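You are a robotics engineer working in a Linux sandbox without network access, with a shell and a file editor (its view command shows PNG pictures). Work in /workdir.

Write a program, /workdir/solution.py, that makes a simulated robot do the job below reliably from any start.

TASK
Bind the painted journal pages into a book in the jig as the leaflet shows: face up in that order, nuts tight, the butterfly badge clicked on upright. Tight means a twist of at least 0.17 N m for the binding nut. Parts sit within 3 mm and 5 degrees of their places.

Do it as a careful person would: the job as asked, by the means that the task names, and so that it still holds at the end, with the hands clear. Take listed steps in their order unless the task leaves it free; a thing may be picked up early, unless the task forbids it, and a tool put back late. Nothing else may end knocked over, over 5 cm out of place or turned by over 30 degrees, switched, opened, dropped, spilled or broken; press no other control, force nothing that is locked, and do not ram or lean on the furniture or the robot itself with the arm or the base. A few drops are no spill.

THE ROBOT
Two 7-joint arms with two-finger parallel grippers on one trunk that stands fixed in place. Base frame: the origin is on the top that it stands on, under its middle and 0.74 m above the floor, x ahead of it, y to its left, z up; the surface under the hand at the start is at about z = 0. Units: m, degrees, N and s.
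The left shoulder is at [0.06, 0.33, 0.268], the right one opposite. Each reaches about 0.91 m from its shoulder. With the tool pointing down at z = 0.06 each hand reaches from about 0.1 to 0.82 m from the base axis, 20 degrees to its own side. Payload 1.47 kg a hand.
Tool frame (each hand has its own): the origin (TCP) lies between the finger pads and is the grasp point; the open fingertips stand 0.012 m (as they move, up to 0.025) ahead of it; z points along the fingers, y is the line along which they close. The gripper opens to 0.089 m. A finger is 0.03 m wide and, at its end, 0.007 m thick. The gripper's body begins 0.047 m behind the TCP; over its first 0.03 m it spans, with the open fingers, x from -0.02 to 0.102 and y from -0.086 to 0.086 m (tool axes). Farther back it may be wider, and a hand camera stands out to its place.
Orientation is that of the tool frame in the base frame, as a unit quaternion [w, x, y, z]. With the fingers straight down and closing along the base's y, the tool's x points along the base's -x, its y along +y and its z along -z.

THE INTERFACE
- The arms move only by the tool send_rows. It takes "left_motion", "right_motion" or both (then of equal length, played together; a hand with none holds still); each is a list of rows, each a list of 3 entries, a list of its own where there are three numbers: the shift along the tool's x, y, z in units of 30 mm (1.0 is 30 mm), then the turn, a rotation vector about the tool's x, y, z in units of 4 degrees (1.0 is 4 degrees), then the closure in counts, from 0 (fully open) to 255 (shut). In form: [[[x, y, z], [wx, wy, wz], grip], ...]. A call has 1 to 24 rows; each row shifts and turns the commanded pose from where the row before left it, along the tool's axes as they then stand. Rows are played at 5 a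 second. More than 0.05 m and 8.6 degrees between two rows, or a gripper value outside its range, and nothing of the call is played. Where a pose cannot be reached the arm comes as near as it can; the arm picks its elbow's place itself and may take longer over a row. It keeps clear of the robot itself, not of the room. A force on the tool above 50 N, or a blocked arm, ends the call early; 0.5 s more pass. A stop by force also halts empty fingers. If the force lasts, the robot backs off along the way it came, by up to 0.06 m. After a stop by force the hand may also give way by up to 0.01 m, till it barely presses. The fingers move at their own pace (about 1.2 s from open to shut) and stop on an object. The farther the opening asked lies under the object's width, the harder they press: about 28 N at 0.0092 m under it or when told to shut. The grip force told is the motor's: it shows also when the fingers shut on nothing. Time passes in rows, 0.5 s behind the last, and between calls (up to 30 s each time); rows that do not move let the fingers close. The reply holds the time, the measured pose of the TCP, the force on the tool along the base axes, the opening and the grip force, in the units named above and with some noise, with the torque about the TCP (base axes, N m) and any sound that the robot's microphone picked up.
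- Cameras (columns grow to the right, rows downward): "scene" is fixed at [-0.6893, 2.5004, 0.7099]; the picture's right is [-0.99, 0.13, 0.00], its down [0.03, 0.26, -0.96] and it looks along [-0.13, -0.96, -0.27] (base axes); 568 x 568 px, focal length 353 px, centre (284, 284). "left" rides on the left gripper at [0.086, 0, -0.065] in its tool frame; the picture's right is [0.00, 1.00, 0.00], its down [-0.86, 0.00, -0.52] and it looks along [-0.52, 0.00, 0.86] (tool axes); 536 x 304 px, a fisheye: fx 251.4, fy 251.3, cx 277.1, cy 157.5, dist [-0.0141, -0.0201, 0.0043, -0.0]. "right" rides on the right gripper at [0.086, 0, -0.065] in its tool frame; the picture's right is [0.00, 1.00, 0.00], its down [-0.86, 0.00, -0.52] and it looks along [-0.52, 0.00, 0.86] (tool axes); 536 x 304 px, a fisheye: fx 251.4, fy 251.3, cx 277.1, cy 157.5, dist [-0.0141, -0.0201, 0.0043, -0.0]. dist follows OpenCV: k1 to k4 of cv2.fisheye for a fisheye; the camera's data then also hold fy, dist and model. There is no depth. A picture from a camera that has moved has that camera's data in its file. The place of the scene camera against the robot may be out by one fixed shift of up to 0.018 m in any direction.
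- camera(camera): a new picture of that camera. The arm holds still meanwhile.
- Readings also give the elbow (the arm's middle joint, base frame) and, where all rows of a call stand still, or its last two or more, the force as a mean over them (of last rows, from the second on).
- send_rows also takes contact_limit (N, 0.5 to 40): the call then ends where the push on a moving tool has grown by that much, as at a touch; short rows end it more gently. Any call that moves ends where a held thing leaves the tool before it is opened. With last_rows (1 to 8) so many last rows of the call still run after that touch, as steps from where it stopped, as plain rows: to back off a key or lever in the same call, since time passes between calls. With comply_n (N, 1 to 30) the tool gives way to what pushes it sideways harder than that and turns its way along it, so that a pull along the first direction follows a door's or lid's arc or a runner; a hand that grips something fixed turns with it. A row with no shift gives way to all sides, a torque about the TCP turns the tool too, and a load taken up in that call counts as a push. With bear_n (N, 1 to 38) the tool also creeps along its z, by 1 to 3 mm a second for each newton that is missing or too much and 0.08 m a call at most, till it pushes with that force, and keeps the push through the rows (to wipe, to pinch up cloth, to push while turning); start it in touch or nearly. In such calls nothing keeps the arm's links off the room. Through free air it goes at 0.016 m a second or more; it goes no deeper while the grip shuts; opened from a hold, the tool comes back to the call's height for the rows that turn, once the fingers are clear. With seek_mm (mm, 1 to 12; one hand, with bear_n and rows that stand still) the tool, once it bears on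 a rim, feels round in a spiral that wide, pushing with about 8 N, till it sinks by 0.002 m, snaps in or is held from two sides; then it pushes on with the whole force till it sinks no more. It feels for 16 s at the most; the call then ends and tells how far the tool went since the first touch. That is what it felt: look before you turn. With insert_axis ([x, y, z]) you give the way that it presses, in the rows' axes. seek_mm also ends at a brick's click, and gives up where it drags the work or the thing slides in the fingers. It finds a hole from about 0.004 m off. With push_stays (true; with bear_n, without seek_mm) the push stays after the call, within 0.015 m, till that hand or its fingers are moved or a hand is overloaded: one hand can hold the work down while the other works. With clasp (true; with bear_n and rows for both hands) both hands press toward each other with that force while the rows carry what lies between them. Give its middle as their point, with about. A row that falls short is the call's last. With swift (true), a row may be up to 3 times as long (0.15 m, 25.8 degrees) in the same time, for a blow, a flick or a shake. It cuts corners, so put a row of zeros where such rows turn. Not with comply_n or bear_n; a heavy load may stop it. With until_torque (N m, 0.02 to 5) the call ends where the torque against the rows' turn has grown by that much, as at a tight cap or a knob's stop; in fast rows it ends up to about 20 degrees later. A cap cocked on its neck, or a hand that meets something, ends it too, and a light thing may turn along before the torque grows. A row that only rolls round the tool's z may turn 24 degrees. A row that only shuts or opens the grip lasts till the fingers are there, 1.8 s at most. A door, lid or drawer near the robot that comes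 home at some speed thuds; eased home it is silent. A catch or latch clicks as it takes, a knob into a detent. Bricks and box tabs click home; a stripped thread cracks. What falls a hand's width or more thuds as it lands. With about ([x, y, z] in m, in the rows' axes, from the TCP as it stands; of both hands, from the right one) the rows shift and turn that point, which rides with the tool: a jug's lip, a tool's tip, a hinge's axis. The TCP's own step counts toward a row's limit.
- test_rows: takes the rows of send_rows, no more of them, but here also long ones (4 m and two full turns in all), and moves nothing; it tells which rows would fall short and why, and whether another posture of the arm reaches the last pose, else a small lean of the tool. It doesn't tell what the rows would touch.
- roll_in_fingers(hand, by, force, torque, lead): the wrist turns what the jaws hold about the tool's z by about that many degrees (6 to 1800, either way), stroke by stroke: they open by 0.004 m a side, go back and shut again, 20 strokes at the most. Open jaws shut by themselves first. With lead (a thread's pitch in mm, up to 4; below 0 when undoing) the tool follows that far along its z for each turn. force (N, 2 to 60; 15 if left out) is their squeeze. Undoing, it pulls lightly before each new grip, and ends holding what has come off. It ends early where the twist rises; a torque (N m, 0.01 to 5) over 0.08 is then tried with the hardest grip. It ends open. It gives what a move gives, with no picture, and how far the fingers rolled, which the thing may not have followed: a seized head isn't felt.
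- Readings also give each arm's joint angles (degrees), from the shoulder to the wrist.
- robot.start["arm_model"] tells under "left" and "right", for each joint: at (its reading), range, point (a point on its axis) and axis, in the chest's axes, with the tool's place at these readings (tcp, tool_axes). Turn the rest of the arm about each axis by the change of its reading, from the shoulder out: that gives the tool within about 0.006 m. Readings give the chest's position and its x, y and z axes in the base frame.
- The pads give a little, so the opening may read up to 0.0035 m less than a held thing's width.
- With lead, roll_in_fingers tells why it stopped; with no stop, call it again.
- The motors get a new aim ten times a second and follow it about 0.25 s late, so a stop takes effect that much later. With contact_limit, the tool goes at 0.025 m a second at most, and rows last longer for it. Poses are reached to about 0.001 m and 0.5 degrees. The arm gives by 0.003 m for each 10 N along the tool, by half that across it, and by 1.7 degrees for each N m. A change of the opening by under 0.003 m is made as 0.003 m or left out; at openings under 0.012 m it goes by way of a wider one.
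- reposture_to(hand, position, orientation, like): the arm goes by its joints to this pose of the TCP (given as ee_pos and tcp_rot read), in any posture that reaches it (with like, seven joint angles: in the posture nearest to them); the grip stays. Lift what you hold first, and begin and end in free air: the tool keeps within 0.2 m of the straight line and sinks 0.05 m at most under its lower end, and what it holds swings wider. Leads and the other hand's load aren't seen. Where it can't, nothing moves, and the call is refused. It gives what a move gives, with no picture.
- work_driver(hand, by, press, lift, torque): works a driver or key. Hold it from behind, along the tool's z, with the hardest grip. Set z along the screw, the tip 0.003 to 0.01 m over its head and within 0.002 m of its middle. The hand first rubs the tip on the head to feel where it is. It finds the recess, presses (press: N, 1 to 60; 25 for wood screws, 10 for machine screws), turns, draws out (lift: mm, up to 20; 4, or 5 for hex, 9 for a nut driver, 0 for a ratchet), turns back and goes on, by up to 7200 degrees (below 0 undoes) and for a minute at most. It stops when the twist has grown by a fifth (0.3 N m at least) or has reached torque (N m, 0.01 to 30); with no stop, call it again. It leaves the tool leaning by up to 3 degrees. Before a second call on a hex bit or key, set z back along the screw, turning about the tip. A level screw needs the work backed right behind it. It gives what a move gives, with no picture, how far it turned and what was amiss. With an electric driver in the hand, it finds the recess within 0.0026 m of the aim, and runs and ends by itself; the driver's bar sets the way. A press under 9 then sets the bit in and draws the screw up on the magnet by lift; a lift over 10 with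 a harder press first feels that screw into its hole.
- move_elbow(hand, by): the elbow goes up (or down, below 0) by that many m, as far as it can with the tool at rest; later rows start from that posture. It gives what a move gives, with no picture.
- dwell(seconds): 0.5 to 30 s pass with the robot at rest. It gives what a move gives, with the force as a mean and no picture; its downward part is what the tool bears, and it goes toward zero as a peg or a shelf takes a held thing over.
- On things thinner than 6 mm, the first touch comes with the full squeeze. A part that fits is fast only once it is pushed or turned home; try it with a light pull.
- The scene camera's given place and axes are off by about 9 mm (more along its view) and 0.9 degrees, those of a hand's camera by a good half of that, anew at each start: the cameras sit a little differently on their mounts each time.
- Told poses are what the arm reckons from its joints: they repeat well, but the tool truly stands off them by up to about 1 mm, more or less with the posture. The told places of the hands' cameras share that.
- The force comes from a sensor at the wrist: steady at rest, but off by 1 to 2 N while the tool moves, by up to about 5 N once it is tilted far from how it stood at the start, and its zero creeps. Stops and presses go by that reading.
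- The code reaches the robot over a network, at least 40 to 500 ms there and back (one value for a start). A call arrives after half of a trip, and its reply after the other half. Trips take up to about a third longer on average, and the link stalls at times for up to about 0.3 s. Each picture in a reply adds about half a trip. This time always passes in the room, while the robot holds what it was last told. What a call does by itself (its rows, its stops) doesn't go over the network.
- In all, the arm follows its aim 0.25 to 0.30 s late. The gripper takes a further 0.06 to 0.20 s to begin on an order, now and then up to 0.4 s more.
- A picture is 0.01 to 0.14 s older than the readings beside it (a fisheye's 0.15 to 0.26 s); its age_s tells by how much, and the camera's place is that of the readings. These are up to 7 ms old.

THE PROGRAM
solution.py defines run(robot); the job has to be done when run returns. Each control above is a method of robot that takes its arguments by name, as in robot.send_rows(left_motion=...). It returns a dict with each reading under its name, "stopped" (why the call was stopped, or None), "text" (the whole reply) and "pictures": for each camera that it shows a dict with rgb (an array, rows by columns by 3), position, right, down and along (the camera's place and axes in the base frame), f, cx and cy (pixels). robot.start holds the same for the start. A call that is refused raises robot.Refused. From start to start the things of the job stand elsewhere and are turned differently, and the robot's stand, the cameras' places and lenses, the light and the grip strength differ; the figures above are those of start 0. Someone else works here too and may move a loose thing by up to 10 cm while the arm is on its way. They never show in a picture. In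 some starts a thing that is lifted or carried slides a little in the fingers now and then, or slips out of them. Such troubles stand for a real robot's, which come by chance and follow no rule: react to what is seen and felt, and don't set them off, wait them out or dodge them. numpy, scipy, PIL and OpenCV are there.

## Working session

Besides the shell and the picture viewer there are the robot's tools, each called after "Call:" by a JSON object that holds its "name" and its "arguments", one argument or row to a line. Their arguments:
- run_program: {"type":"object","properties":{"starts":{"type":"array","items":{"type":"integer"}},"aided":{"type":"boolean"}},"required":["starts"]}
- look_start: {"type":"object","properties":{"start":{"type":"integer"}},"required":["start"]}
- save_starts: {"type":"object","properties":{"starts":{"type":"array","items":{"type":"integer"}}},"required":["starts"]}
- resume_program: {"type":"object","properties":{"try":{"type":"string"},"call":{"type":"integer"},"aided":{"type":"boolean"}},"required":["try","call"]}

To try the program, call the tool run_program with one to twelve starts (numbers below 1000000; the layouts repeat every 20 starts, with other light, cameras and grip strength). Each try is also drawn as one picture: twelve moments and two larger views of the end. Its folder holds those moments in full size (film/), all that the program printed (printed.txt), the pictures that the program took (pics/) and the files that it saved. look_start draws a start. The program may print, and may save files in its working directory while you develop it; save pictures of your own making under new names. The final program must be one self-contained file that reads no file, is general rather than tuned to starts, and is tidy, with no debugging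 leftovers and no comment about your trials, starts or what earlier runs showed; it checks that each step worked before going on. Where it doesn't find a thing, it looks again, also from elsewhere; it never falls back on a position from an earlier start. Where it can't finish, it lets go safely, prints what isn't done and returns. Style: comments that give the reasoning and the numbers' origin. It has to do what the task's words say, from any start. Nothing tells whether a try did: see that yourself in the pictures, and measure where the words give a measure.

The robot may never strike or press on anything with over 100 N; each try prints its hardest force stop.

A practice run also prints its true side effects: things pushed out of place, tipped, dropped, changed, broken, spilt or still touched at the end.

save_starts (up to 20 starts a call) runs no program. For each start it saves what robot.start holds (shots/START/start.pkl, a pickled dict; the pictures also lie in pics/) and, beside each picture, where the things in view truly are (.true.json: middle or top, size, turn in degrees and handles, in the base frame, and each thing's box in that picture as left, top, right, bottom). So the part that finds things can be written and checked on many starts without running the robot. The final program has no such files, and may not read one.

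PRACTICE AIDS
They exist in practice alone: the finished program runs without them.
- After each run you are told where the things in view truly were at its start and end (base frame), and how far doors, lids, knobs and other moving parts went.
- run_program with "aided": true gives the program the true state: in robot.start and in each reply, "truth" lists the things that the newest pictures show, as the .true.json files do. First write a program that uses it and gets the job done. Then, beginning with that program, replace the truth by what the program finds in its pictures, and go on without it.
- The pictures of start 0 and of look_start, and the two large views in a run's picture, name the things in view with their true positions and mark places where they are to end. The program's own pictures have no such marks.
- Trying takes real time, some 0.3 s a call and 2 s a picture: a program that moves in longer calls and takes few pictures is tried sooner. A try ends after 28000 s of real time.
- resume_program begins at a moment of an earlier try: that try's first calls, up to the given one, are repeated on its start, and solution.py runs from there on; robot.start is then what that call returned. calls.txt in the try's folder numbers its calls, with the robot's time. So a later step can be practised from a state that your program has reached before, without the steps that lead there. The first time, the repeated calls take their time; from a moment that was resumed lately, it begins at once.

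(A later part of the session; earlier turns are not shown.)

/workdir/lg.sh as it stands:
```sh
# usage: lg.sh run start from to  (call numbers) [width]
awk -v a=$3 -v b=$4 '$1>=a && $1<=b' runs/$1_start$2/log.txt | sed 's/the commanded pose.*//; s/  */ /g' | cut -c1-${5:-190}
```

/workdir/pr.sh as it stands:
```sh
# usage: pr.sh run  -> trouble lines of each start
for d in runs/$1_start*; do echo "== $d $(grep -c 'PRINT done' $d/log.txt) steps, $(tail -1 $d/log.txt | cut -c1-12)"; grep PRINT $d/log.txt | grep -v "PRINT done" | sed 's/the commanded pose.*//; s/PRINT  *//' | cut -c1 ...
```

Call:
{"name": "run_program", "arguments": {
  "starts": [0,1,2,3,4,6,7,10],
  "aided": true
}}

```text
start 0: the program ran to its end; ended at 1002 s after 491 calls; force stops 0; side effects: none; picture: runs/026_start0/film.png
truly, at the start (base frame, m): red painted page middle [0.253, -0.405, 0.03], turned -86.0 degrees; yellow butterfly page middle [0.409, 0.265, 0.03], turned -93.0 degrees; teal painted page middle [0.253, 0.265, 0.03], turned -88.0 degrees; white intention page middle [0.409, 0.11, 0.03], turned -95.0 degrees; front cover middle [0.409, -0.405, 0.033], turned -87.0 degrees; spine strip middle [0.266, -0.24, 0.022], turned -90.0 degrees; binding nut middle [0.219, 0.174, 0.015], turned -76.0 degrees; binding nut middle [0.273, 0.188, 0.015], turned -111.0 degrees; butterfly badge middle [0.395, 0.022, 0.015], turned -145.0 degrees; small blue canvas middle [0.591, -0.58, 0.009], turned -86.0 degrees; back cover middle [0.286, -0.07, 0.044], turned -90.0 degrees; binding board middle [0.331, -0.07, 0.018], turned -90.0 degrees; binding leaflet middle [0.598, -0.07, 0.133], turned -90.0 degrees
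truly, at the end (base frame, m): front cover middle [0.287, -0.069, 0.045], turned -90.0 degrees; spine strip middle [0.286, -0.016, 0.047], turned -90.0 degrees; binding nut middle [0.251, -0.017, 0.055], turned -78.0 degrees; butterfly badge middle [0.302, -0.078, 0.05], turned -91.0 degrees; yellow brush cloth middle [0.311, 0.477, 0.021], its own corners [[0.232, 0.393, 0.004], [0.315, 0.458, 0.001], [0.359, 0.563, 0.001], [0.201, 0.465, 0.001]], 23% lying open; small blue canvas middle [0.591, -0.58, 0.009], turned -86.0 degrees
[120] done: find the jig and the parts
[172] done: lay the red page on the posts
[218]   the holes of the yellow page do not come to rest over the posts
[244] done: lay the yellow page on the posts
[291] done: lay the teal page on the posts
[336] done: lay the white page on the posts
[379] done: lay the front cover on the posts
[429] done: lay the spine strip on the posts
[635] done: tighten the far nut
[677]   the right hand did not get where it was sent: None
[857] done: tighten the near nut
[902]   the right hand did not get where it was sent: None
[916]   the right hand did not get where it was sent: None
[930]   the right hand did not get where it was sent: None
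[944]   the right hand did not get where it was sent: None
[957]   the right hand did not get where it was sent: None
[971]   the right hand did not get where it was sent: None
[985]   the right hand did not get where it was sent: None
[999]   the right hand did not get where it was sent: None
[999] NOT done: click the badge on

start 1: the program ran to its end; ended at 1106 s after 544 calls; force stops 0; side effects: none; picture: runs/026_start1/film.png
truly, at the start (base frame, m): red painted page middle [0.253, -0.255, 0.03], turned -86.0 degrees; yellow butterfly page middle [0.409, 0.415, 0.03], turned -93.0 degrees; teal painted page middle [0.253, 0.415, 0.03], turned -88.0 degrees; white intention page middle [0.409, 0.26, 0.03], turned -95.0 degrees; front cover middle [0.409, -0.255, 0.033], turned -87.0 degrees; spine strip middle [0.266, -0.09, 0.022], turned -90.0 degrees; binding nut middle [0.053, 0.114, 0.006], turned 139.0 degrees; binding nut middle [0.166, 0.392, 0.01], turned 24.0 degrees; butterfly badge middle [0.437, -0.029, 0.015], turned 5.0 degrees; back cover middle [0.286, 0.08, 0.044], turned -90.0 degrees; binding board middle [0.331, 0.08, 0.018], turned -90.0 degrees; binding leaflet middle [0.598, 0.08, 0.133], turned -90.0 degrees
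truly, at the end (base frame, m): red painted page middle [0.287, 0.081, 0.033], turned -90.0 degrees; yellow butterfly page middle [0.287, 0.081, 0.036], turned -90.0 degrees; teal painted page middle [0.287, 0.081, 0.038], turned -90.0 degrees; front cover middle [0.287, 0.082, 0.045], turned -90.0 degrees; spine strip middle [0.287, 0.133, 0.047], turned -90.0 degrees; binding nut middle [0.323, 0.134, 0.055], turned 128.0 degrees; binding nut middle [0.251, 0.133, 0.055], turned -166.0 degrees; butterfly badge middle [0.302, 0.072, 0.05], turned -89.0 degrees; yellow brush cloth middle [0.311, 0.627, 0.021], its own corners [[0.232, 0.543, 0.004], [0.315, 0.608, 0.001], [0.359, 0.713, 0.001], [0.201, 0.615, 0.001]], 23% lying open; small green canvas middle [0.591, 0.57, 0.009], turned -176.0 degrees
[112] done: find the jig and the parts
[162] done: lay the red page on the posts
[210] done: lay the yellow page on the posts
[262] done: lay the teal page on the posts
[311] done: lay the white page on the posts
[364] done: lay the front cover on the posts
[411] done: lay the spine strip on the posts
[617] done: tighten the far nut
[639]   the left hand did not get where it was sent: stopped in row 15 (left hand): the held thing left the tool; the commanded pose is now the measured one
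[651]   neither hand can take the nut where it lies
[957] done: tighten the near nut
[967]   the badge no longer shows where it was
[1019]   the right hand did not get where it was sent: None
[1033]   the right hand did not get where it was sent: None
[1046]   the right hand did not get where it was sent: None
[1060]   the right hand did not get where it was sent: None
[1074]   the right hand did not get where it was sent: None
[1088]   the right hand did not get where it was sent: None
[1102]   the right hand did not get where it was sent: None
[1102] NOT done: click the badge on

start 2: the program ran to its end; ended at 934 s after 523 calls; force stops 0; side effects: none; picture: runs/026_start2/film.png
truly, at the start (base frame, m): red painted page middle [0.253, -0.355, 0.03], turned -86.0 degrees; yellow butterfly page middle [0.409, 0.315, 0.03], turned -93.0 degrees; teal painted page middle [0.253, 0.315, 0.03], turned -88.0 degrees; white intention page middle [0.409, 0.16, 0.03], turned -95.0 degrees; front cover middle [0.409, -0.355, 0.033], turned -87.0 degrees; spine strip middle [0.266, -0.19, 0.022], turned -90.0 degrees; binding nut middle [0.161, 0.113, 0.006], turned 108.0 degrees; binding nut middle [0.277, -0.138, 0.015], turned 68.0 degrees; butterfly badge middle [0.412, -0.127, 0.015], turned 84.0 degrees; back cover middle [0.286, -0.02, 0.044], turned -90.0 degrees; binding board middle [0.331, -0.02, 0.018], turned -90.0 degrees; binding leaflet middle [0.598, -0.02, 0.133], turned -90.0 degrees
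truly, at the end (base frame, m): red painted page middle [0.286, -0.019, 0.033], turned -90.0 degrees; yellow butterfly page middle [0.286, -0.019, 0.036], turned -90.0 degrees; teal painted page middle [0.286, -0.02, 0.038], turned -90.0 degrees; front cover middle [0.286, -0.019, 0.045], turned -90.0 degrees; spine strip middle [0.286, 0.033, 0.047], turned -90.0 degrees; binding nut middle [0.429, -0.02, 0.021], turned -116.0 degrees; binding nut middle [0.322, 0.033, 0.055], turned 60.0 degrees; butterfly badge middle [0.412, -0.127, 0.015], turned 84.0 degrees; yellow brush cloth middle [0.311, 0.527, 0.021], its own corners [[0.232, 0.443, 0.004], [0.315, 0.508, 0.001], [0.359, 0.613, 0.001], [0.201, 0.515, 0.001]], 23% lying open; small blue canvas middle [0.591, -0.53, 0.009], turned -86.0 degrees; small green canvas middle [0.591, 0.47, 0.009], turned -176.0 degrees
[118] done: find the jig and the parts
[166] done: lay the red page on the posts
[214] done: lay the yellow page on the posts
[262] done: lay the teal page on the posts
[313] done: lay the white page on the posts
[364] done: lay the front cover on the posts
[416] done: lay the spine strip on the posts
[623] done: tighten the far nut
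[638]   the nut no longer shows where it was
[751]   the right hand did not get where it was sent: stopped in row 8 (right hand): the held thing left the tool; the commanded pose is now the measured one
[759]   neither hand can take the nut where it lies
[777]   the nut is not where it was last seen
[824]   neither hand can take the nut where it lies
[862]   the nut is not where it was last seen
[874]   the nut is not where it was last seen
[929]   the nut is not where it was last seen
[929] NOT done: tighten the near nut; click the badge on

start 3: the program ran to its end; ended at 1063 s after 544 calls; force stops 0; side effects: none; picture: runs/026_start3/film.png
truly, at the start (base frame, m): red painted page middle [0.253, -0.255, 0.03], turned -86.0 degrees; yellow butterfly page middle [0.409, 0.415, 0.03], turned -93.0 degrees; teal painted page middle [0.253, 0.415, 0.03], turned -88.0 degrees; white intention page middle [0.409, 0.26, 0.03], turned -95.0 degrees; front cover middle [0.409, -0.255, 0.033], turned -87.0 degrees; spine strip middle [0.266, -0.09, 0.022], turned -90.0 degrees; binding nut middle [0.181, 0.238, 0.015], turned 99.0 degrees; binding nut middle [0.163, 0.426, 0.006], turned -33.0 degrees; butterfly badge middle [0.426, 0.031, 0.015], turned 6.0 degrees; binding leaflet middle [0.598, 0.08, 0.133], turned -90.0 degrees; back cover middle [0.286, 0.08, 0.044], turned -90.0 degrees; binding board middle [0.331, 0.08, 0.018], turned -90.0 degrees
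truly, at the end (base frame, m): red painted page middle [0.287, 0.08, 0.033], turned -90.0 degrees; yellow butterfly page middle [0.287, 0.08, 0.036], turned -90.0 degrees; teal painted page middle [0.287, 0.08, 0.038], turned -90.0 degrees; front cover middle [0.287, 0.08, 0.045], turned -90.0 degrees; spine strip middle [0.287, 0.133, 0.047], turned -90.0 degrees; binding nut middle [0.323, 0.133, 0.055], turned -6.0 degrees; binding nut middle [0.251, 0.133, 0.055], turned 36.0 degrees; butterfly badge middle [0.302, 0.07, 0.05], turned -88.0 degrees; yellow brush cloth middle [0.311, 0.627, 0.021], its own corners [[0.232, 0.543, 0.004], [0.316, 0.608, 0.001], [0.359, 0.713, 0.001], [0.201, 0.615, 0.001]], 23% lying open; small green canvas middle [0.591, 0.57, 0.009], turned -176.0 degrees
[110] done: find the jig and the parts
[160] done: lay the red page on the posts
[216] done: lay the yellow page on the posts
[267] done: lay the teal page on the posts
[315] done: lay the white page on the posts
[363] done: lay the front cover on the posts
[421] done: lay the spine strip on the posts
[660] done: tighten the far nut
[702]   the nut no longer shows where it was
[918] done: tighten the near nut
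[965]   the right hand did not get where it was sent: None
[978]   the right hand did not get where it was sent: None
[992]   the right hand did not get where it was sent: None
[1005]   the right hand did not get where it was sent: None
[1018]   the right hand did not get where it was sent: None
[1032]   the right hand did not get where it was sent: None
[1045]   the right hand did not get where it was sent: None
[1059]   the right hand did not get where it was sent: None
[1059] NOT done: click the badge on

start 4: the program ran to its end; ended at 808 s after 461 calls; force stops 0; side effects: bind back was pushed out of place; bind board is still touched; bind nut1 is still touched; picture: runs/026_start4/film.png
truly, at the start (base frame, m): red painted page middle [0.253, -0.355, 0.03], turned -86.0 degrees; yellow butterfly page middle [0.409, 0.315, 0.03], turned -93.0 degrees; teal painted page middle [0.253, 0.315, 0.03], turned -88.0 degrees; white intention page middle [0.409, 0.16, 0.03], turned -95.0 degrees; front cover middle [0.409, -0.355, 0.033], turned -87.0 degrees; spine strip middle [0.266, -0.19, 0.022], turned -90.0 degrees; binding nut middle [0.269, 0.133, 0.015], turned -150.0 degrees; binding nut middle [0.17, 0.291, 0.011], turned 131.0 degrees; butterfly badge middle [0.396, -0.051, 0.015], turned 42.0 degrees; binding leaflet middle [0.598, -0.02, 0.133], turned -90.0 degrees; binding board middle [0.331, -0.02, 0.018], turned -90.0 degrees; back cover middle [0.286, -0.02, 0.044], turned -90.0 degrees; small green canvas middle [0.591, 0.47, 0.009], turned -176.0 degrees
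truly, at the end (base frame, m): binding nut middle [0.287, 0.121, 0.035], turned 35.0 degrees; yellow brush cloth middle [0.311, 0.527, 0.021], its own corners [[0.232, 0.443, 0.004], [0.315, 0.508, 0.001], [0.359, 0.613, 0.001], [0.201, 0.515, 0.001]], 23% lying open; binding leaflet middle [0.602, -0.022, 0.133], turned -90.0 degrees; pan holder middle [0.396, -0.02, -0.235], turned -90.0 degrees; watercolour board middle [0.431, -0.02, -0.244], turned -90.0 degrees; binding board middle [0.351, -0.249, 0.018], turned -90.0 degrees; small green canvas middle [0.591, 0.47, 0.009], turned -176.0 degrees
[114] done: find the jig and the parts
[154] done: lay the red page on the posts
[199] done: lay the yellow page on the posts
[217]   the finger met something on its way under the teal page
[235]   the finger met something on its way under the teal page
[296] done: lay the teal page on the posts
[350] done: lay the white page on the posts
[398] done: lay the front cover on the posts
[445] done: lay the spine strip on the posts
[655] done: tighten the far nut
[658]   neither hand can take the nut where it lies
[721]   neither hand can take the nut where it lies
[792]   the right hand did not get where it was sent: None
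[795]   the right hand did not get where it was sent: None
[798]   the right hand did not get where it was sent: None
[800]   the right hand did not get where it was sent: None
[803]   the right hand did not get where it was sent: None
[805]   the right hand did not get where it was sent: None
[805] NOT done: tighten the near nut; click the badge on
[808] the right hand did not get where it was sent: None

start 6: the program ran to its end; ended at 1077 s after 541 calls; force stops 0; side effects: none; picture: runs/026_start6/film.png
truly, at the start (base frame, m): red painted page middle [0.253, -0.455, 0.03], turned -86.0 degrees; yellow butterfly page middle [0.409, 0.215, 0.03], turned -93.0 degrees; teal painted page middle [0.253, 0.215, 0.03], turned -88.0 degrees; white intention page middle [0.409, 0.06, 0.03], turned -95.0 degrees; front cover middle [0.409, -0.455, 0.033], turned -87.0 degrees; spine strip middle [0.266, -0.29, 0.022], turned -90.0 degrees; binding nut middle [0.134, -0.08, 0.006], turned -128.0 degrees; binding nut middle [0.166, 0.216, 0.01], turned 20.0 degrees; butterfly badge middle [0.409, -0.218, 0.015], turned -51.0 degrees; back cover middle [0.286, -0.12, 0.044], turned -90.0 degrees; binding leaflet middle [0.602, -0.104, 0.133], turned -90.0 degrees; binding board middle [0.331, -0.12, 0.018], turned -90.0 degrees; small blue canvas middle [0.591, -0.63, 0.009], turned -86.0 degrees
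truly, at the end (base frame, m): red painted page middle [0.287, -0.119, 0.033], turned -91.0 degrees; yellow butterfly page middle [0.287, -0.119, 0.036], turned -91.0 degrees; teal painted page middle [0.286, -0.119, 0.038], turned -91.0 degrees; white intention page middle [0.286, -0.119, 0.041], turned -91.0 degrees; front cover middle [0.286, -0.119, 0.045], turned -91.0 degrees; spine strip middle [0.288, -0.067, 0.047], turned -91.0 degrees; binding nut middle [0.323, -0.067, 0.055], turned -144.0 degrees; binding nut middle [0.251, -0.067, 0.055], turned -2.0 degrees; butterfly badge middle [0.301, -0.129, 0.05], turned -90.0 degrees; yellow brush cloth middle [0.311, 0.427, 0.021], its own corners [[0.232, 0.343, 0.004], [0.316, 0.408, 0.001], [0.359, 0.513, 0.001], [0.201, 0.415, 0.001]], 23% lying open; small blue canvas middle [0.591, -0.63, 0.009], turned -86.0 degrees
[118] done: find the jig and the parts
[160] done: lay the red page on the posts
[207] done: lay the yellow page on the posts
[253] done: lay the teal page on the posts
[297] done: lay the white page on the posts
[341] done: lay the front cover on the posts
[400] done: lay the spine strip on the posts
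[607] done: tighten the far nut
[662]   the nut cannot be taken to the book
[670]   neither hand can take the nut where it lies
[932] done: tighten the near nut
[975]   the right hand did not get where it was sent: None
[989]   the right hand did not get where it was sent: None
[1004]   the right hand did not get where it was sent: None
[1018]   the right hand did not get where it was sent: None
[1032]   the right hand did not get where it was sent: None
[1046]   the right hand did not get where it was sent: None
[1060]   the right hand did not get where it was sent: None
[1074]   the right hand did not get where it was sent: None
[1074] NOT done: click the badge on

start 7: the program ran to its end; ended at 1052 s after 482 calls; force stops 0; side effects: none; picture: runs/026_start7/film.png
truly, at the start (base frame, m): red painted page middle [0.203, -0.455, 0.03], turned -86.0 degrees; yellow butterfly page middle [0.359, 0.215, 0.03], turned -93.0 degrees; teal painted page middle [0.203, 0.215, 0.03], turned -88.0 degrees; white intention page middle [0.359, 0.06, 0.03], turned -95.0 degrees; front cover middle [0.359, -0.455, 0.033], turned -87.0 degrees; spine strip middle [0.216, -0.29, 0.022], turned -90.0 degrees; binding nut middle [0.23, 0.121, 0.015], turned -14.0 degrees; binding nut middle [0.231, 0.08, 0.015], turned 90.0 degrees; butterfly badge middle [0.378, -0.094, 0.015], turned -46.0 degrees; back cover middle [0.236, -0.12, 0.044], turned -90.0 degrees; binding leaflet middle [0.548, -0.12, 0.133], turned -90.0 degrees; binding board middle [0.281, -0.12, 0.018], turned -90.0 degrees
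truly, at the end (base frame, m): red painted page middle [0.237, -0.119, 0.033], turned -90.0 degrees; yellow butterfly page middle [0.237, -0.119, 0.036], turned -90.0 degrees; teal painted page middle [0.236, -0.119, 0.038], turned -90.0 degrees; front cover middle [0.237, -0.119, 0.045], turned -90.0 degrees; spine strip middle [0.237, -0.066, 0.047], turned -90.0 degrees; binding nut middle [0.273, -0.067, 0.055], turned -24.0 degrees; binding nut middle [0.201, -0.067, 0.055], turned 69.0 degrees; butterfly badge middle [0.252, -0.129, 0.05], turned 90.0 degrees; yellow brush cloth middle [0.261, 0.427, 0.021], its own corners [[0.182, 0.343, 0.004], [0.266, 0.408, 0.001], [0.309, 0.513, 0.001], [0.151, 0.415, 0.001]], 23% lying open; small blue canvas middle [0.541, -0.63, 0.009], turned -86.0 degrees; small green canvas middle [0.541, 0.37, 0.009], turned -176.0 degrees
[121] done: find the jig and the parts
[171] done: lay the red page on the posts
[219] done: lay the yellow page on the posts
[273] done: lay the teal page on the posts
[321] done: lay the white page on the posts
[375] done: lay the front cover on the posts
[438] done: lay the spine strip on the posts
[448]   the nut no longer shows where it was
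[671] done: tighten the far nut
[882] done: tighten the near nut
[940]   the right hand did not get where it was sent: None
[955]   the right hand did not get where it was sent: None
[971]   the right hand did not get where it was sent: None
[986]   the right hand did not get where it was sent: None
[1002]   the right hand did not get where it was sent: None
[1017]   the right hand did not get where it was sent: None
[1033]   the right hand did not get where it was sent: None
[1049]   the right hand did not get where it was sent: None
[1049] NOT done: click the badge on

start 10: the program ran to its end; ended at 1544 s after 964 calls; force stops 4, the hardest at 51 N; side effects: brush cloth was pushed out of place; picture: runs/026_start10/film.png
truly, at the start (base frame, m): red painted page middle [0.253, -0.455, 0.03], turned -86.0 degrees; yellow butterfly page middle [0.409, 0.215, 0.03], turned -93.0 degrees; teal painted page middle [0.253, 0.215, 0.03], turned -88.0 degrees; white intention page middle [0.409, 0.06, 0.03], turned -95.0 degrees; front cover middle [0.409, -0.455, 0.033], turned -87.0 degrees; spine strip middle [0.266, -0.29, 0.022], turned -90.0 degrees; binding nut middle [0.181, 0.023, 0.015], turned -132.0 degrees; binding nut middle [0.113, 0.161, 0.006], turned -113.0 degrees; butterfly badge middle [0.412, -0.248, 0.015], turned 20.0 degrees; back cover middle [0.286, -0.12, 0.044], turned -90.0 degrees; binding leaflet middle [0.598, -0.12, 0.133], turned -90.0 degrees; binding board middle [0.331, -0.12, 0.018], turned -90.0 degrees
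truly, at the end (base frame, m): red painted page middle [0.232, 0.039, 0.033], turned -90.0 degrees; yellow butterfly page middle [0.233, 0.039, 0.036], turned -90.0 degrees; teal painted page middle [0.233, 0.039, 0.038], turned -90.0 degrees; white intention page middle [0.233, 0.039, 0.041], turned -90.0 degrees; front cover middle [0.232, 0.04, 0.045], turned -90.0 degrees; spine strip middle [0.232, 0.091, 0.047], turned -90.0 degrees; binding nut middle [0.268, 0.091, 0.055], turned -161.0 degrees; binding nut middle [0.107, 0.162, 0.006], turned -97.0 degrees; butterfly badge middle [0.356, -0.093, 0.015], turned 22.0 degrees; yellow brush cloth middle [0.308, 0.494, 0.021], its own corners [[0.197, 0.451, 0.014], [0.319, 0.492, 0.001], [0.352, 0.55, 0.001], [0.197, 0.528, 0.001]], 25% lying open; small blue canvas middle [0.591, -0.63, 0.009], turned -86.0 degrees
[134] done: find the jig and the parts
[204] done: lay the red page on the posts
[286] done: lay the yellow page on the posts
[346] done: lay the teal page on the posts
[402] done: lay the white page on the posts
[459] done: lay the front cover on the posts
[518] done: lay the spine strip on the posts
[571]   the right hand did not get where it was sent: None
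[755] done: tighten the far nut
[849]   the fingers met something on their way down to the nut
[952]   the fingers met something on their way down to the nut
[1054]   the fingers met something on their way down to the nut
[1157]   the fingers met something on their way down to the nut
[1224]   the fingers met something on their way down to the nut
[1327]   the fingers met something on their way down to the nut
[1434]   the fingers met something on their way down to the nut
[1537]   the fingers met something on their way down to the nut
[1537] NOT done: tighten the near nut; click the badge on
```

```bash
cd /workdir; sh pr.sh 026 | grep -A12 -E "start(4|10) " | cut -c1-90 | head -30; echo; sh lg.sh 026 10 1 100 210 | grep -v -E "fit |camera" | head -70
```

```text
== runs/026_start10 8 steps,  964 1544.2 
 334  571.1 the right hand did not get where it was sent: None
 431  849.1 the fingers met something on their way down to the nut
 509  952.1 the fingers met something on their way down to the nut
 587 1054.8 the fingers met something on their way down to the nut
 665 1157.1 the fingers met something on their way down to the nut
 721 1224.2 the fingers met something on their way down to the nut
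 802 1327.0 the fingers met something on their way down to the nut
 884 1434.7 the fingers met something on their way down to the nut
 962 1537.0 the fingers met something on their way down to the nut
 962 1537.0 NOT done: tighten the near nut; click the badge on
== runs/026_start2 8 steps,  523  933.9 
 321  638.2 the nut no longer shows where it was
--
== runs/026_start4 8 steps,  461  808.3 
 135  217.3 the finger met something on its way under the teal page
 147  235.7 the finger met something on its way under the teal page
 361  658.2 neither hand can take the nut where it lies
 397  721.2 neither hand can take the nut where it lies
 449  792.8 the right hand did not get where it was sent: None
 451  795.4 the right hand did not get where it was sent: None
 453  798.0 the right hand did not get where it was sent: None
 455  800.6 the right hand did not get where it was sent: None
 457  803.2 the right hand did not get where it was sent: None
 459  805.7 the right hand did not get where it was sent: None
 459  805.7 NOT done: tighten the near nut; click the badge on
 461  808.3 the right hand did not get where it was sent: None

 1 1.6 take_survey<find_everything repost r [0.2803, -0.5779, 0.2997] w 0.0889 F [-0.1, 0.1, -0.1] [-49, -29, 0, 132, 0, 77, 131] ['head pan, tilt: [-13.7, 63.4]']
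 2 3.5 take_survey<find_everything repost l [0.3398, 0.1301, 0.2399] w 0.0889 F [0.1, 0.0, -0.1] [33, -19, 0, 133, 4, 73, -149] ['head pan, tilt: [-13.7, 63.4]']
 5 12.4 take_survey<find_everything repost l [0.3398, 0.3599, 0.24] w 0.0889 F [0.1, -0.1, 0.0] [-51, -40, 37, 141, 20, 82, 153] ['head pan, tilt: [-13.7, 63.4]']
 8 17.5 take_survey<find_everything repost l [0.1903, 0.1201, 0.2401] w 0.0889 F [0.1, 0.2, 0.3] [61, -52, 3, 156, -5, 72, 64] ['head pan, tilt: [-13.7, 63.4]']
 11 22.4 take_survey<find_everything repost l [0.2397, 0.4504, 0.2397] w 0.0889 F [0.2, 0.0, 0.2] [-38, -63, -1, 161, 4, 76, -39] ['head pan, tilt: [-13.7, 63.4]']
 14 26.0 take_survey<find_everything repost l [0.2802, 0.5782, 0.2999] w 0.0889 F [0.3, 0.1, 0.1] [-47, -29, -1, 132, 0, 77, -48] ['head pan, tilt: [-13.7, 63.4]']
 15 32.7 take_survey<find_everything repost r [0.3403, -0.1299, 0.2401] w 0.0889 F [-0.3, 0.4, -0.1] [35, -19, -2, 133, 4, 73, -148] ['head pan, tilt: [-13.7, 63.4]']
 18 41.4 take_survey<find_everything repost r [0.3397, -0.3602, 0.2403] w 0.0889 F [-0.2, 0.4, 0.0] [-52, -41, 37, 141, 20, 82, 152] ['head pan, tilt: [-13.7, 63.4]']
 21 46.5 take_survey<find_everything repost r [0.1899, -0.1201, 0.2399] w 0.0889 F [0.4, -0.5, -0.2] [61, -52, 3, 156, -5, 72, 64] ['head pan, tilt: [-13.7, 63.4]']
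 24 51.5 take_survey<find_everything repost r [0.2397, -0.4501, 0.2396] w 0.0889 F [0.4, -0.5, -0.2] [-38, -63, -1, 161, 4, 76, -39] ['head pan, tilt: [-13.7, 63.4]']
 27 61.5 calibrate_over<find_everything repost r [0.2912, -0.1159, 0.15] w 0.0889 F [-0.1, -0.1, -0.2] [40, -24, 2, 154, 1, 50, 102] ['head pan, tilt: [-13.7, 63.4]']
 31 65.4 calibrate_over<find_everything send_r r [0.2914, -0.1161, 0.1495] w 0.0889 F [0.0, -0.3, -0.2] ['head pan, tilt: [-13.7, 63.4]']
 34 69.0 calibrate_over<find_everything send_r r [0.2914, -0.116, 0.15] w 0.0889 F [0.1, 0.0, -0.2] ['head pan, tilt: [-13.7, 63.4]']
 37 72.6 calibrate_over<find_everything send_r r [0.2914, -0.1162, 0.1501] w 0.0889 F [0.0, -0.2, -0.2] ['head pan, tilt: [-13.7, 63.4]']
 40 78.9 calibrate_over<find_everything repost r [0.28, -0.5775, 0.3003] w 0.0889 F [0.1, -0.2, -0.1] [-45, -29, -3, 132, -1, 77, -137] ['head pan, tilt: [-13.7, 63.4]']
 41 82.4 calibrate_over<find_everything repost l [0.2905, -0.1167, 0.2306] w 0.0889 F [0.3, 0.4, 0.3] [65, 6, -3, 109, 0, 65, -118] ['head pan, tilt: [-13.7, 63.4]']
 42 83.8 calibrate_over<find_everything repost l [0.291, -0.1152, 0.1496] w 0.0889 F [0.1, 0.1, 0.3] [64, 11, -2, 117, 0, 52, -118] ['head pan, tilt: [-13.7, 63.4]']
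 46 87.6 calibrate_over<find_everything send_r l [0.2911, -0.1154, 0.1499] w 0.0889 F [0.3, 0.2, 0.3] ['head pan, tilt: [-13.7, 63.4]']
 49 91.1 calibrate_over<find_everything send_r l [0.2911, -0.1157, 0.1503] w 0.0889 F [0.3, 0.2, 0.5] ['head pan, tilt: [-13.7, 63.4]']
 52 94.6 calibrate_over<find_everything send_r l [0.2916, -0.1159, 0.1503] w 0.0889 F [-0.1, 0.2, 0.5] ['head pan, tilt: [-13.7, 63.4]']
 55 127.7 choose_lookout<find_everything repost l [0.2911, -0.1161, 0.23] w 0.0889 F [0.1, 0.1, 0.5] [84, 7, -22, 109, 3, 64, 150] ['head pan, tilt: [-13.7, 63.4]']
 56 133.2 choose_lookout<find_everything repost l [0.2858, -0.0124, 0.0827] w 0.0889 F [0.2, 0.2, 0.4] [70, -2, -14, 152, 46, 16, -76] ['head pan, tilt: [-13.7, 63.4]']
 58 134.7 PRINT done: find the jig and the parts
 59 138.7 examine<take_sheet repost l [0.2796, 0.5772, 0.2998] w 0.0889 F [0.2, 0.2, 0.2] [-50, -29, 1, 132, 1, 77, -94] ['head pan, tilt: [-13.7, 63.4]']
 60 140.3 examine<take_sheet repost r [0.2529, -0.5141, 0.1407] w 0.0889 F [-1.3, 1.1, -0.8] [-49, -20, -4, 151, 12, 66, -149] ['head pan, tilt: [-13.7, 63.4]']
 63 146.1 take_sheet<bind_sheet repost r [0.2598, -0.547, 0.1129] w 0.0889 F [-2.6, 3.0, -2.0] [-59, 19, -4, 121, 20, 93, -76] ['head pan, tilt: [-13.7, 63.4]']
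 67 150.7 take_sheet<bind_sheet send_r r [0.2586, -0.5462, 0.0619] w 0.025 F [-2.5, 3.1, -2.2] ['head pan, tilt: [-13.7, 63.4]']
 68 153.2 take_sheet<bind_sheet send_r r {'contact_limit': 5} [0.2574, -0.5177, 0.0421] w 0.025 F [-2.6, 3.0, -2.1] ['head pan, tilt: [-13.7, 63.4]']
 69 154.7 take_sheet<bind_sheet send_r r [0.2573, -0.5142, 0.0693] w 0.025 F [-2.9, 4.1, -2.9] ['head pan, tilt: [-13.7, 63.4]']
 70 156.5 take_sheet<bind_sheet send_r r [0.2575, -0.5142, 0.0692] w 0.0023 F [-2.9, 3.6, -2.7] ['head pan, tilt: [-13.7, 63.4]']
 71 158.0 take_sheet<bind_sheet send_r r [0.2569, -0.5148, 0.129] w 0.0023 F [-3.0, 3.5, -3.0] ['head pan, tilt: [-13.7, 63.4]']
 72 161.1 thread_sheet<bind_sheet send_r r [0.3151, -0.239, 0.1294] w 0.0023 F [-2.9, 3.8, -3.1] ['head pan, tilt: [-13.7, 63.4]']
 73 164.5 go_to_lookout<thread_sheet repost l [0.285, -0.0129, 0.0821] w 0.0889 F [0.1, 0.4, 0.4] [65, -2, -8, 152, 46, 16, -76] ['head pan, tilt: [-13.7, 63.4]']
 74 165.9 thread_sheet<bind_sheet send_r r [0.2845, -0.1896, 0.0974] w 0.0023 F [-3.1, 3.9, -3.1] ['head pan, tilt: [-13.7, 63.4]']
 77 169.2 thread_sheet<bind_sheet send_r r [0.2863, -0.1906, 0.0872] w 0.0023 F [-3.0, 3.8, -3.1] ['head pan, tilt: [-13.7, 63.4]']
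 78 170.3 thread_sheet<bind_sheet send_r r [0.286, -0.1916, 0.0872] w 0.0023 F [-3.1, 3.8, -3.1] ['head pan, tilt: [-13.7, 63.4]']
 79 171.3 thread_sheet<bind_sheet send_r r [0.2863, -0.1903, 0.0874] w 0.0023 F [-3.1, 3.8, -3.1] ['head pan, tilt: [-13.7, 63.4]']
 80 172.5 thread_sheet<bind_sheet send_r r [0.2858, -0.1912, 0.0872] w 0.0023 F [-3.0, 3.9, -3.1] ['head pan, tilt: [-13.7, 63.4]']
 83 175.6 thread_sheet<bind_sheet send_r r [0.2859, -0.1904, 0.087] w 0.0023 F [-3.2, 3.8, -3.0] ['head pan, tilt: [-13.7, 63.4]']
 84 176.7 thread_sheet<bind_sheet send_r r [0.2859, -0.1905, 0.087] w 0.0023 F [-3.2, 3.8, -3.1] ['head pan, tilt: [-13.7, 63.4]']
 85 177.8 thread_sheet<bind_sheet send_r r [0.2868, -0.1915, 0.087] w 0.0023 F [-3.2, 3.9, -3.2] ['head pan, tilt: [-13.7, 63.4]']
 86 178.9 thread_sheet<bind_sheet send_r r [0.2859, -0.1915, 0.0881] w 0.0023 F [-3.1, 3.9, -3.1] ['head pan, tilt: [-13.7, 63.4]']
 87 179.9 thread_sheet<bind_sheet send_r r [0.2859, -0.1903, 0.0866] w 0.0023 F [-3.0, 3.8, -3.2] ['head pan, tilt: [-13.7, 63.4]']
 90 182.9 thread_sheet<bind_sheet send_r r [0.2859, -0.1903, 0.0867] w 0.0023 F [-3.1, 3.9, -3.1] ['head pan, tilt: [-13.7, 63.4]']
 91 183.9 thread_sheet<bind_sheet send_r r [0.2867, -0.1917, 0.0878] w 0.0023 F [-3.0, 3.9, -3.3] ['head pan, tilt: [-13.7, 63.4]']
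 92 185.0 thread_sheet<bind_sheet send_r r [0.2866, -0.1916, 0.0878] w 0.0023 F [-3.0, 3.9, -3.3] ['head pan, tilt: [-13.7, 63.4]']
 93 186.2 thread_sheet<bind_sheet send_r r [0.2859, -0.1902, 0.0866] w 0.0023 F [-2.8, 3.7, -2.9] ['head pan, tilt: [-13.7, 63.4]']
 94 187.4 thread_sheet<bind_sheet send_r r [0.2869, -0.1916, 0.0875] w 0.0023 F [-3.1, 3.6, -3.0] ['head pan, tilt: [-13.7, 63.4]']
 97 191.3 thread_sheet<bind_sheet send_r r {'contact_limit': 5} [0.2869, -0.1915, 0.0765] w 0.0023 F [-3.0, 3.8, -3.0] ['head pan, tilt: [-13.7, 63.4]']
 100 195.0 thread_sheet<bind_sheet send_r r {'contact_limit': 5} [0.2868, -0.1915, 0.0682] w 0.0023 F [-2.9, 3.8, -2.9] ['head pan, tilt: [-13.7, 63.4]']
```

View /workdir/runs/026_start10/film.png

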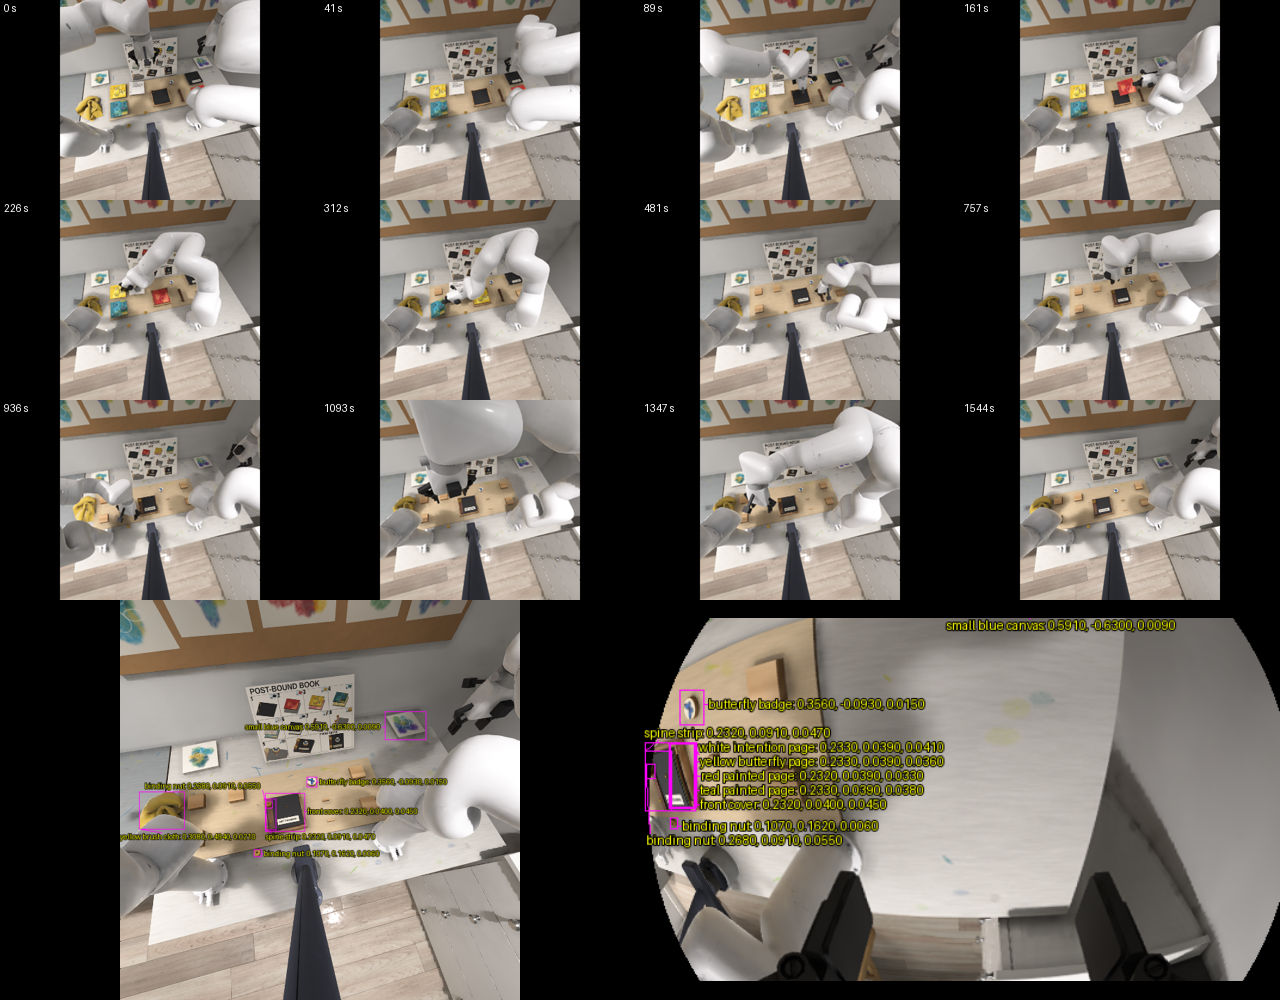

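```bash
cd /workdir; cat > lg.sh <<'EOF'
# usage: lg.sh run start from to  (call numbers) [width]
awk -v a=$3 -v b=$4 '$1>=a && $1<=b' runs/$1_start$2/log.txt | sed -E "s/the commanded pose.*//; s/'head pan[^']*'(, )?//; s/\[\]//; s/  */ /g; s/<[a-z_]+//; s/send_r //; s/'contact_limit'/cl/; s/(\[|, | )(-?)0\./\1\2./g; s/, / /g" | cut -c1-${5:-170}
EOF
grep "PRINT done: tighten the far" runs/026_start10/log.txt; sh lg.sh 026 10 358 431 | grep -v camera
```

```text
 356  755.2 PRINT done: tighten the far nut
 358 760.5 examine repost r [.1126 .1042 .0802] w .0 F [-.5 1.6 -.5] [74 2 10 152 13 7 -18] 
 359 762.8 examine r [.1123 .1036 .0807] w .0889 F [-.5 1.7 -.5] 
 361 764.1 fit examine [.1132 .1609 .011 ] y0.0 tilt0.0 sh0.99 | TRUE bindin [.113 .161 .006] y-113.0 t0 z[.0 .011]
 362 764.1 approach reposture_to REFUSED it found no way there; nothing moved
 363 766.9 approach repost r [.1127 .1041 .1606] w .0889 F [-.7 1.7 -.7] [73 -12 10 149 11 23 -16] 
 364 766.9 approach reposture_to REFUSED it found no way there; nothing moved
 365 766.9 approach reposture_to REFUSED it found no way there; nothing moved
 366 769.0 approach repost r [.1128 .1039 .2413] w .0889 F [-.8 1.7 -.5] [72 -20 10 142 10 39 -15] 
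 367 769.0 approach reposture_to REFUSED it found no way there; nothing moved
 368 769.0 approach reposture_to REFUSED it found no way there; nothing moved
 369 771.1 approach repost r [.1127 .1035 .3211] w .0889 F [-.7 1.9 -.8] [71 -24 10 131 9 53 -14] 
 370 771.1 approach reposture_to REFUSED it found no way there; nothing moved
 371 771.1 approach reposture_to REFUSED it found no way there; nothing moved
 372 773.1 approach repost r [.1127 .1034 .4009] w .0889 F [-.7 1.9 -.5] [70 -24 9 118 8 66 -13] 
 373 773.1 approach reposture_to REFUSED it found no way there; nothing moved
 374 773.1 approach reposture_to REFUSED it found no way there; nothing moved
 375 775.3 approach repost r [.1127 .1039 .4803] w .0889 F [-.9 1.9 -.6] [68 -20 10 101 7 78 -12] 
 376 775.3 approach reposture_to REFUSED it found no way there; nothing moved
 377 775.3 approach reposture_to REFUSED it found no way there; nothing moved
 378 777.6 approach repost r [.1123 .1036 .5605] w .0889 F [-.8 1.6 -.6] [68 -12 11 79 6 92 -10] 
 379 777.6 approach reposture_to REFUSED it found no way there; nothing moved
 380 777.6 approach reposture_to REFUSED it found no way there; nothing moved
 381 780.2 approach repost r [.1126 .1047 .6405] w .0889 F [-.7 1.6 -.5] [70 9 16 36 -1 115 -5] 
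 382 780.2 approach reposture_to REFUSED it found no way there; nothing moved
 383 780.2 approach reposture_to REFUSED it found no way there; nothing moved
 384 780.2 approach reposture_to REFUSED it found no way there; nothing moved
 385 780.2 approach reposture_to REFUSED it found no way there; nothing moved
 386 780.2 approach reposture_to REFUSED it found no way there; nothing moved
 387 784.5 approach repost r [.116 .0418 .4326] w .0889 F [-.2 1.0 .0] [80 -25 1 110 0 85 69] 
 388 784.5 approach reposture_to REFUSED it found no way there; nothing moved
 389 788.5 approach repost r [.2802 -.5773 .2998] w .0889 F [.4 .8 .2] [-49 -29 0 132 0 77 87] 
 390 795.7 examine repost r [.216 .0426 .0674] w .0893 F [-2.6 -.4 .3] [49 1 18 150 7 20 -2] ['stops so far: 1 the hardest at 51 N' 'stopped (right hand): the force on th
 391 798.2 examine repost r [.1428 .1102 .0809] w .0889 F [-.8 2.1 -.7] [73 5 4 143 38 21 -77] ['stops so far: 1 the hardest at 51 N']
 393 799.5 fit examine [.1071 .1624 .011 ] y0.0 tilt0.0 sh1.00 | TRUE bindin [.107 .162 .006] y-97.0 t0 z[.0 .011]
 394 799.5 approach reposture_to REFUSED it found no way there; nothing moved
 395 805.3 approach repost r [.1423 .1099 .1606] w .0889 F [-1.1 2.1 -.6] [72 -7 4 141 26 34 -65] ['stops so far: 1 the hardest at 51 N']
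 396 805.3 approach reposture_to REFUSED it found no way there; nothing moved
 397 805.3 approach reposture_to REFUSED it found no way there; nothing moved
 398 807.4 approach repost r [.1428 .1095 .2403] w .0889 F [-1.0 2.0 -.6] [69 -14 4 134 21 48 -59] ['stops so far: 1 the hardest at 51 N']
 399 807.4 approach reposture_to REFUSED it found no way there; nothing moved
 400 807.4 approach reposture_to REFUSED it found no way there; nothing moved
 401 809.4 approach repost r [.1436 .11 .3211] w .0889 F [-.7 2.1 -.6] [68 -17 4 124 18 61 -55] ['stops so far: 1 the hardest at 51 N']
 402 809.4 approach reposture_to REFUSED it found no way there; nothing moved
 403 809.4 approach reposture_to REFUSED it found no way there; nothing moved
 404 811.4 approach repost r [.1428 .1109 .4] w .0889 F [-.9 2.2 -.6] [67 -16 4 111 17 73 -52] ['stops so far: 1 the hardest at 51 N']
 405 811.4 approach reposture_to REFUSED it found no way there; nothing moved
 406 811.4 approach reposture_to REFUSED it found no way there; nothing moved
 407 813.5 approach repost r [.1429 .1101 .4804] w .0889 F [-.9 2.2 -.6] [66 -12 4 94 16 86 -49] ['stops so far: 1 the hardest at 51 N']
 408 813.5 approach reposture_to REFUSED it found no way there; nothing moved
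 409 813.5 approach reposture_to REFUSED it found no way there; nothing moved
 410 815.7 approach repost r [.1429 .1104 .5601] w .0889 F [-.8 2.1 -.5] [66 -4 5 70 16 100 -45] ['stops so far: 1 the hardest at 51 N']
 411 815.7 approach reposture_to REFUSED it found no way there; nothing moved
 412 815.7 approach reposture_to REFUSED it found no way there; nothing moved
 413 815.7 approach reposture_to REFUSED it found no way there; nothing moved
 414 815.7 approach reposture_to REFUSED it found no way there; nothing moved
 415 815.7 approach reposture_to REFUSED it found no way there; nothing moved
 416 820.3 approach repost r [.111 .0429 .4327] w .0889 F [-.2 1.2 .0] [79 -25 2 110 1 85 49] ['stops so far: 1 the hardest at 51 N']
 417 820.3 approach reposture_to REFUSED it found no way there; nothing moved
 418 820.3 approach reposture_to REFUSED it found no way there; nothing moved
 419 822.7 approach repost r [.1103 .0423 .5128] w .0889 F [-.3 1.1 .0] [77 -19 3 91 1 98 49] ['stops so far: 1 the hardest at 51 N']
 420 822.7 approach reposture_to REFUSED it found no way there; nothing moved
 421 826.5 approach repost r [.2801 -.5775 .2999] w .0889 F [.4 .7 .4] [-47 -29 -1 132 -1 77 42] ['stops so far: 1 the hardest at 51 N']
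 422 832.7 examine repost l [.1573 .1327 .0806] w .0889 F [-.1 .9 .5] [70 -20 -15 162 4 55 -156] ['stops so far: 1 the hardest at 51 N']
 424 834.0 fit examine [.1068 .1614 .011 ] y0.0 tilt0.0 sh0.99 | TRUE bindin [.107 .162 .006] y-97.0 t0 z[.0 .011]
 425 841.5 approach repost l [.1077 .1615 .1465] w .0889 F [.1 .7 .6] [38 -19 2 156 -156 -52 -127] ['stops so far: 1 the hardest at 51 N']
 426 842.9 approach repost l [.1072 .1621 .0664] w .0889 F [-.2 .5 .6] [38 -4 -3 161 -148 -36 -143] ['stops so far: 1 the hardest at 51 N']
 430 847.2 carry l [.1076 .1611 .0453] w .0406 F [-.2 .9 .9] ['stops so far: 1 the hardest at 51 N']
 431 849.1 carry l {cl: 5} [.1068 .1618 .0366] w .0402 F [-.1 1.3 2.2] ['stops so far: 1 the hardest at 51 N' "stopped in row 5 (left hand): the force on the tool changed
 431 849.1 PRINT the fingers met something on their way down to the nut
```

```bash
cd /workdir; sh lg.sh 026 4 358 362;  sh lg.sh 026 4 426 450 | grep -v "camera"; sh lg.sh 026 0 405 420 | grep -v "fit see_held"
```

```text
 358 649.8 press r [.3219 .0342 .0982] w .0 F [.2 -.1 .1] 
 359 654.0 press r {'bear_n': 3} [.3216 .0343 .0862] w .0 F [-.8 -.8 2.9] 
 360 655.2 press r [.3212 .0337 .1244] w .0 F [.1 .0 .2] 
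 360 655.2 PRINT done: tighten the far nut
 361 658.2 approach repost r [.2798 -.5778 .3002] w .0 F [-.1 .1 -.1] [-48 -29 0 132 0 77 -3] 
 361 658.2 PRINT neither hand can take the nut where it lies
 362 661.1 seen_in_book repost r [.2785 -.0171 .116] w .0 F [-1.0 .0 .0] [46 -9 2 149 32 38 -98] 
 427 772.0 examine repost r [.1372 .2138 .0803] w .0888 F [.1 .7 .0] [81 19 1 126 -26 19 45] 
 429 773.1 fit examine [.1664 .2656 .011 ] y0.0 tilt0.0 sh0.65 | TRUE bindin [.168 .265 .006] y35.0 t0 z[.0 .011]
 430 773.1 approach reposture_to REFUSED it found no way there; nothing moved
 431 773.1 approach reposture_to REFUSED it found no way there; nothing moved
 432 773.1 approach reposture_to REFUSED it found no way there; nothing moved
 433 773.1 approach reposture_to REFUSED it found no way there; nothing moved
 434 776.4 approach repost r [.1501 .0345 .4327] w .0888 F [-.1 .5 .0] [73 -25 2 110 1 85 56] 
 435 776.4 approach reposture_to REFUSED it found no way there; nothing moved
 436 778.7 approach repost r [.1613 .2654 .0652] w .0888 F [-.6 -.1 .2] [50 44 35 90 -17 55 88] 
 437 778.7 approach test_rows right hand would fall short: row 2 (row 2: the arm would meet the other arm; short by .006 m and .0 degrees; another posture of the arm reac
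 438 778.7 approach reposture_to REFUSED it found no way there; nothing moved
 439 780.5 approach repost r [.1649 .2657 .1474] w .0888 F [-1.0 -.6 .2] [75 35 -3 82 22 71 64] 
 440 781.4 approach repost r [.1647 .2657 .0665] w .0888 F [-1.5 -.8 -.1] [74 41 -1 86 23 61 60] 
 444 784.6 carry r [.1648 .2655 .0457] w .0403 F [-1.2 -.5 .0] 
 445 786.2 carry r {cl: 5} [.1647 .2658 .0303] w .0403 F [-1.5 -.6 .1] 
 446 787.6 carry r [.1648 .266 .0306] w .0241 F [-1.4 -.5 .5] 
 447 789.2 carry r [.1653 .2652 .1047] w .0241 F [-1.2 -.6 -.3] 
 448 791.6 carry r [.2829 .1192 .1055] w .0241 F [-1.0 -.6 -.1] 
 449 792.8 set_down r [.2842 .1211 .0585] w .0241 F [-3.2 -3.2 13.6] 
 449 792.8 PRINT the right hand did not get where it was sent: None
 450 794.2 make_safe r [.2829 .1194 .0985] w .0241 F [-1.6 -.4 .0] 
 405 875.3 put_round r [.3017 -.0799 .0824] w .0421 F [.1 .5 -.4] 
 407 876.4 see_held_part camera right #71
 408 877.5 put_round r [.3019 -.0794 .0764] w .0421 F [.0 .5 -.6] 
 409 885.2 put_round r {'bear_n': 6 'seek_mm': 4} [.2999 -.0791 .0715] w .0421 F [.9 .5 1.1] ['the right tool went since the first touch: [-.0021 -.0003 -.0001]' 'stopped
 410 886.4 let_go r [.2999 -.0791 .0714] w .0538 F [.3 .6 -.2] 
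 411 887.6 let_go r [.2995 -.0787 .1116] w .0538 F [.0 .4 -.2] 
 412 890.6 seen_in_book repost r [.3307 -.1306 .1051] w .0538 F [.0 .2 -.2] [27 -12 0 153 29 44 -115] 
 413 892.0 seen_in_book r [.3305 -.1305 .105] w .0889 F [-.1 .2 -.2] 
 415 893.1 seen_in_book camera right #72
 415 893.1 fit seen_in_book [ .3008 -.0804 .056 ] y0.0 tilt0.0 sh0.54 | TRUE butter [.3 -.079 .052] y-91.0 t0 z[.046 .057]
 416 894.7 press repost r [.3012 -.0802 .1207] w .0889 F [.0 .1 -.3] [45 -14 1 151 1 43 -135] 
 418 896.1 press r [.3014 -.0809 .0923] w .0094 F [.2 .3 -.2] 
 419 897.0 press r [.3015 -.0808 .0925] w .0 F [.1 .8 -.2] 
 420 901.2 press r {'bear_n': 25} [.3021 -.0792 .0802] w .0 F [-5.2 -6.7 24.4] ['heard: snap']
```

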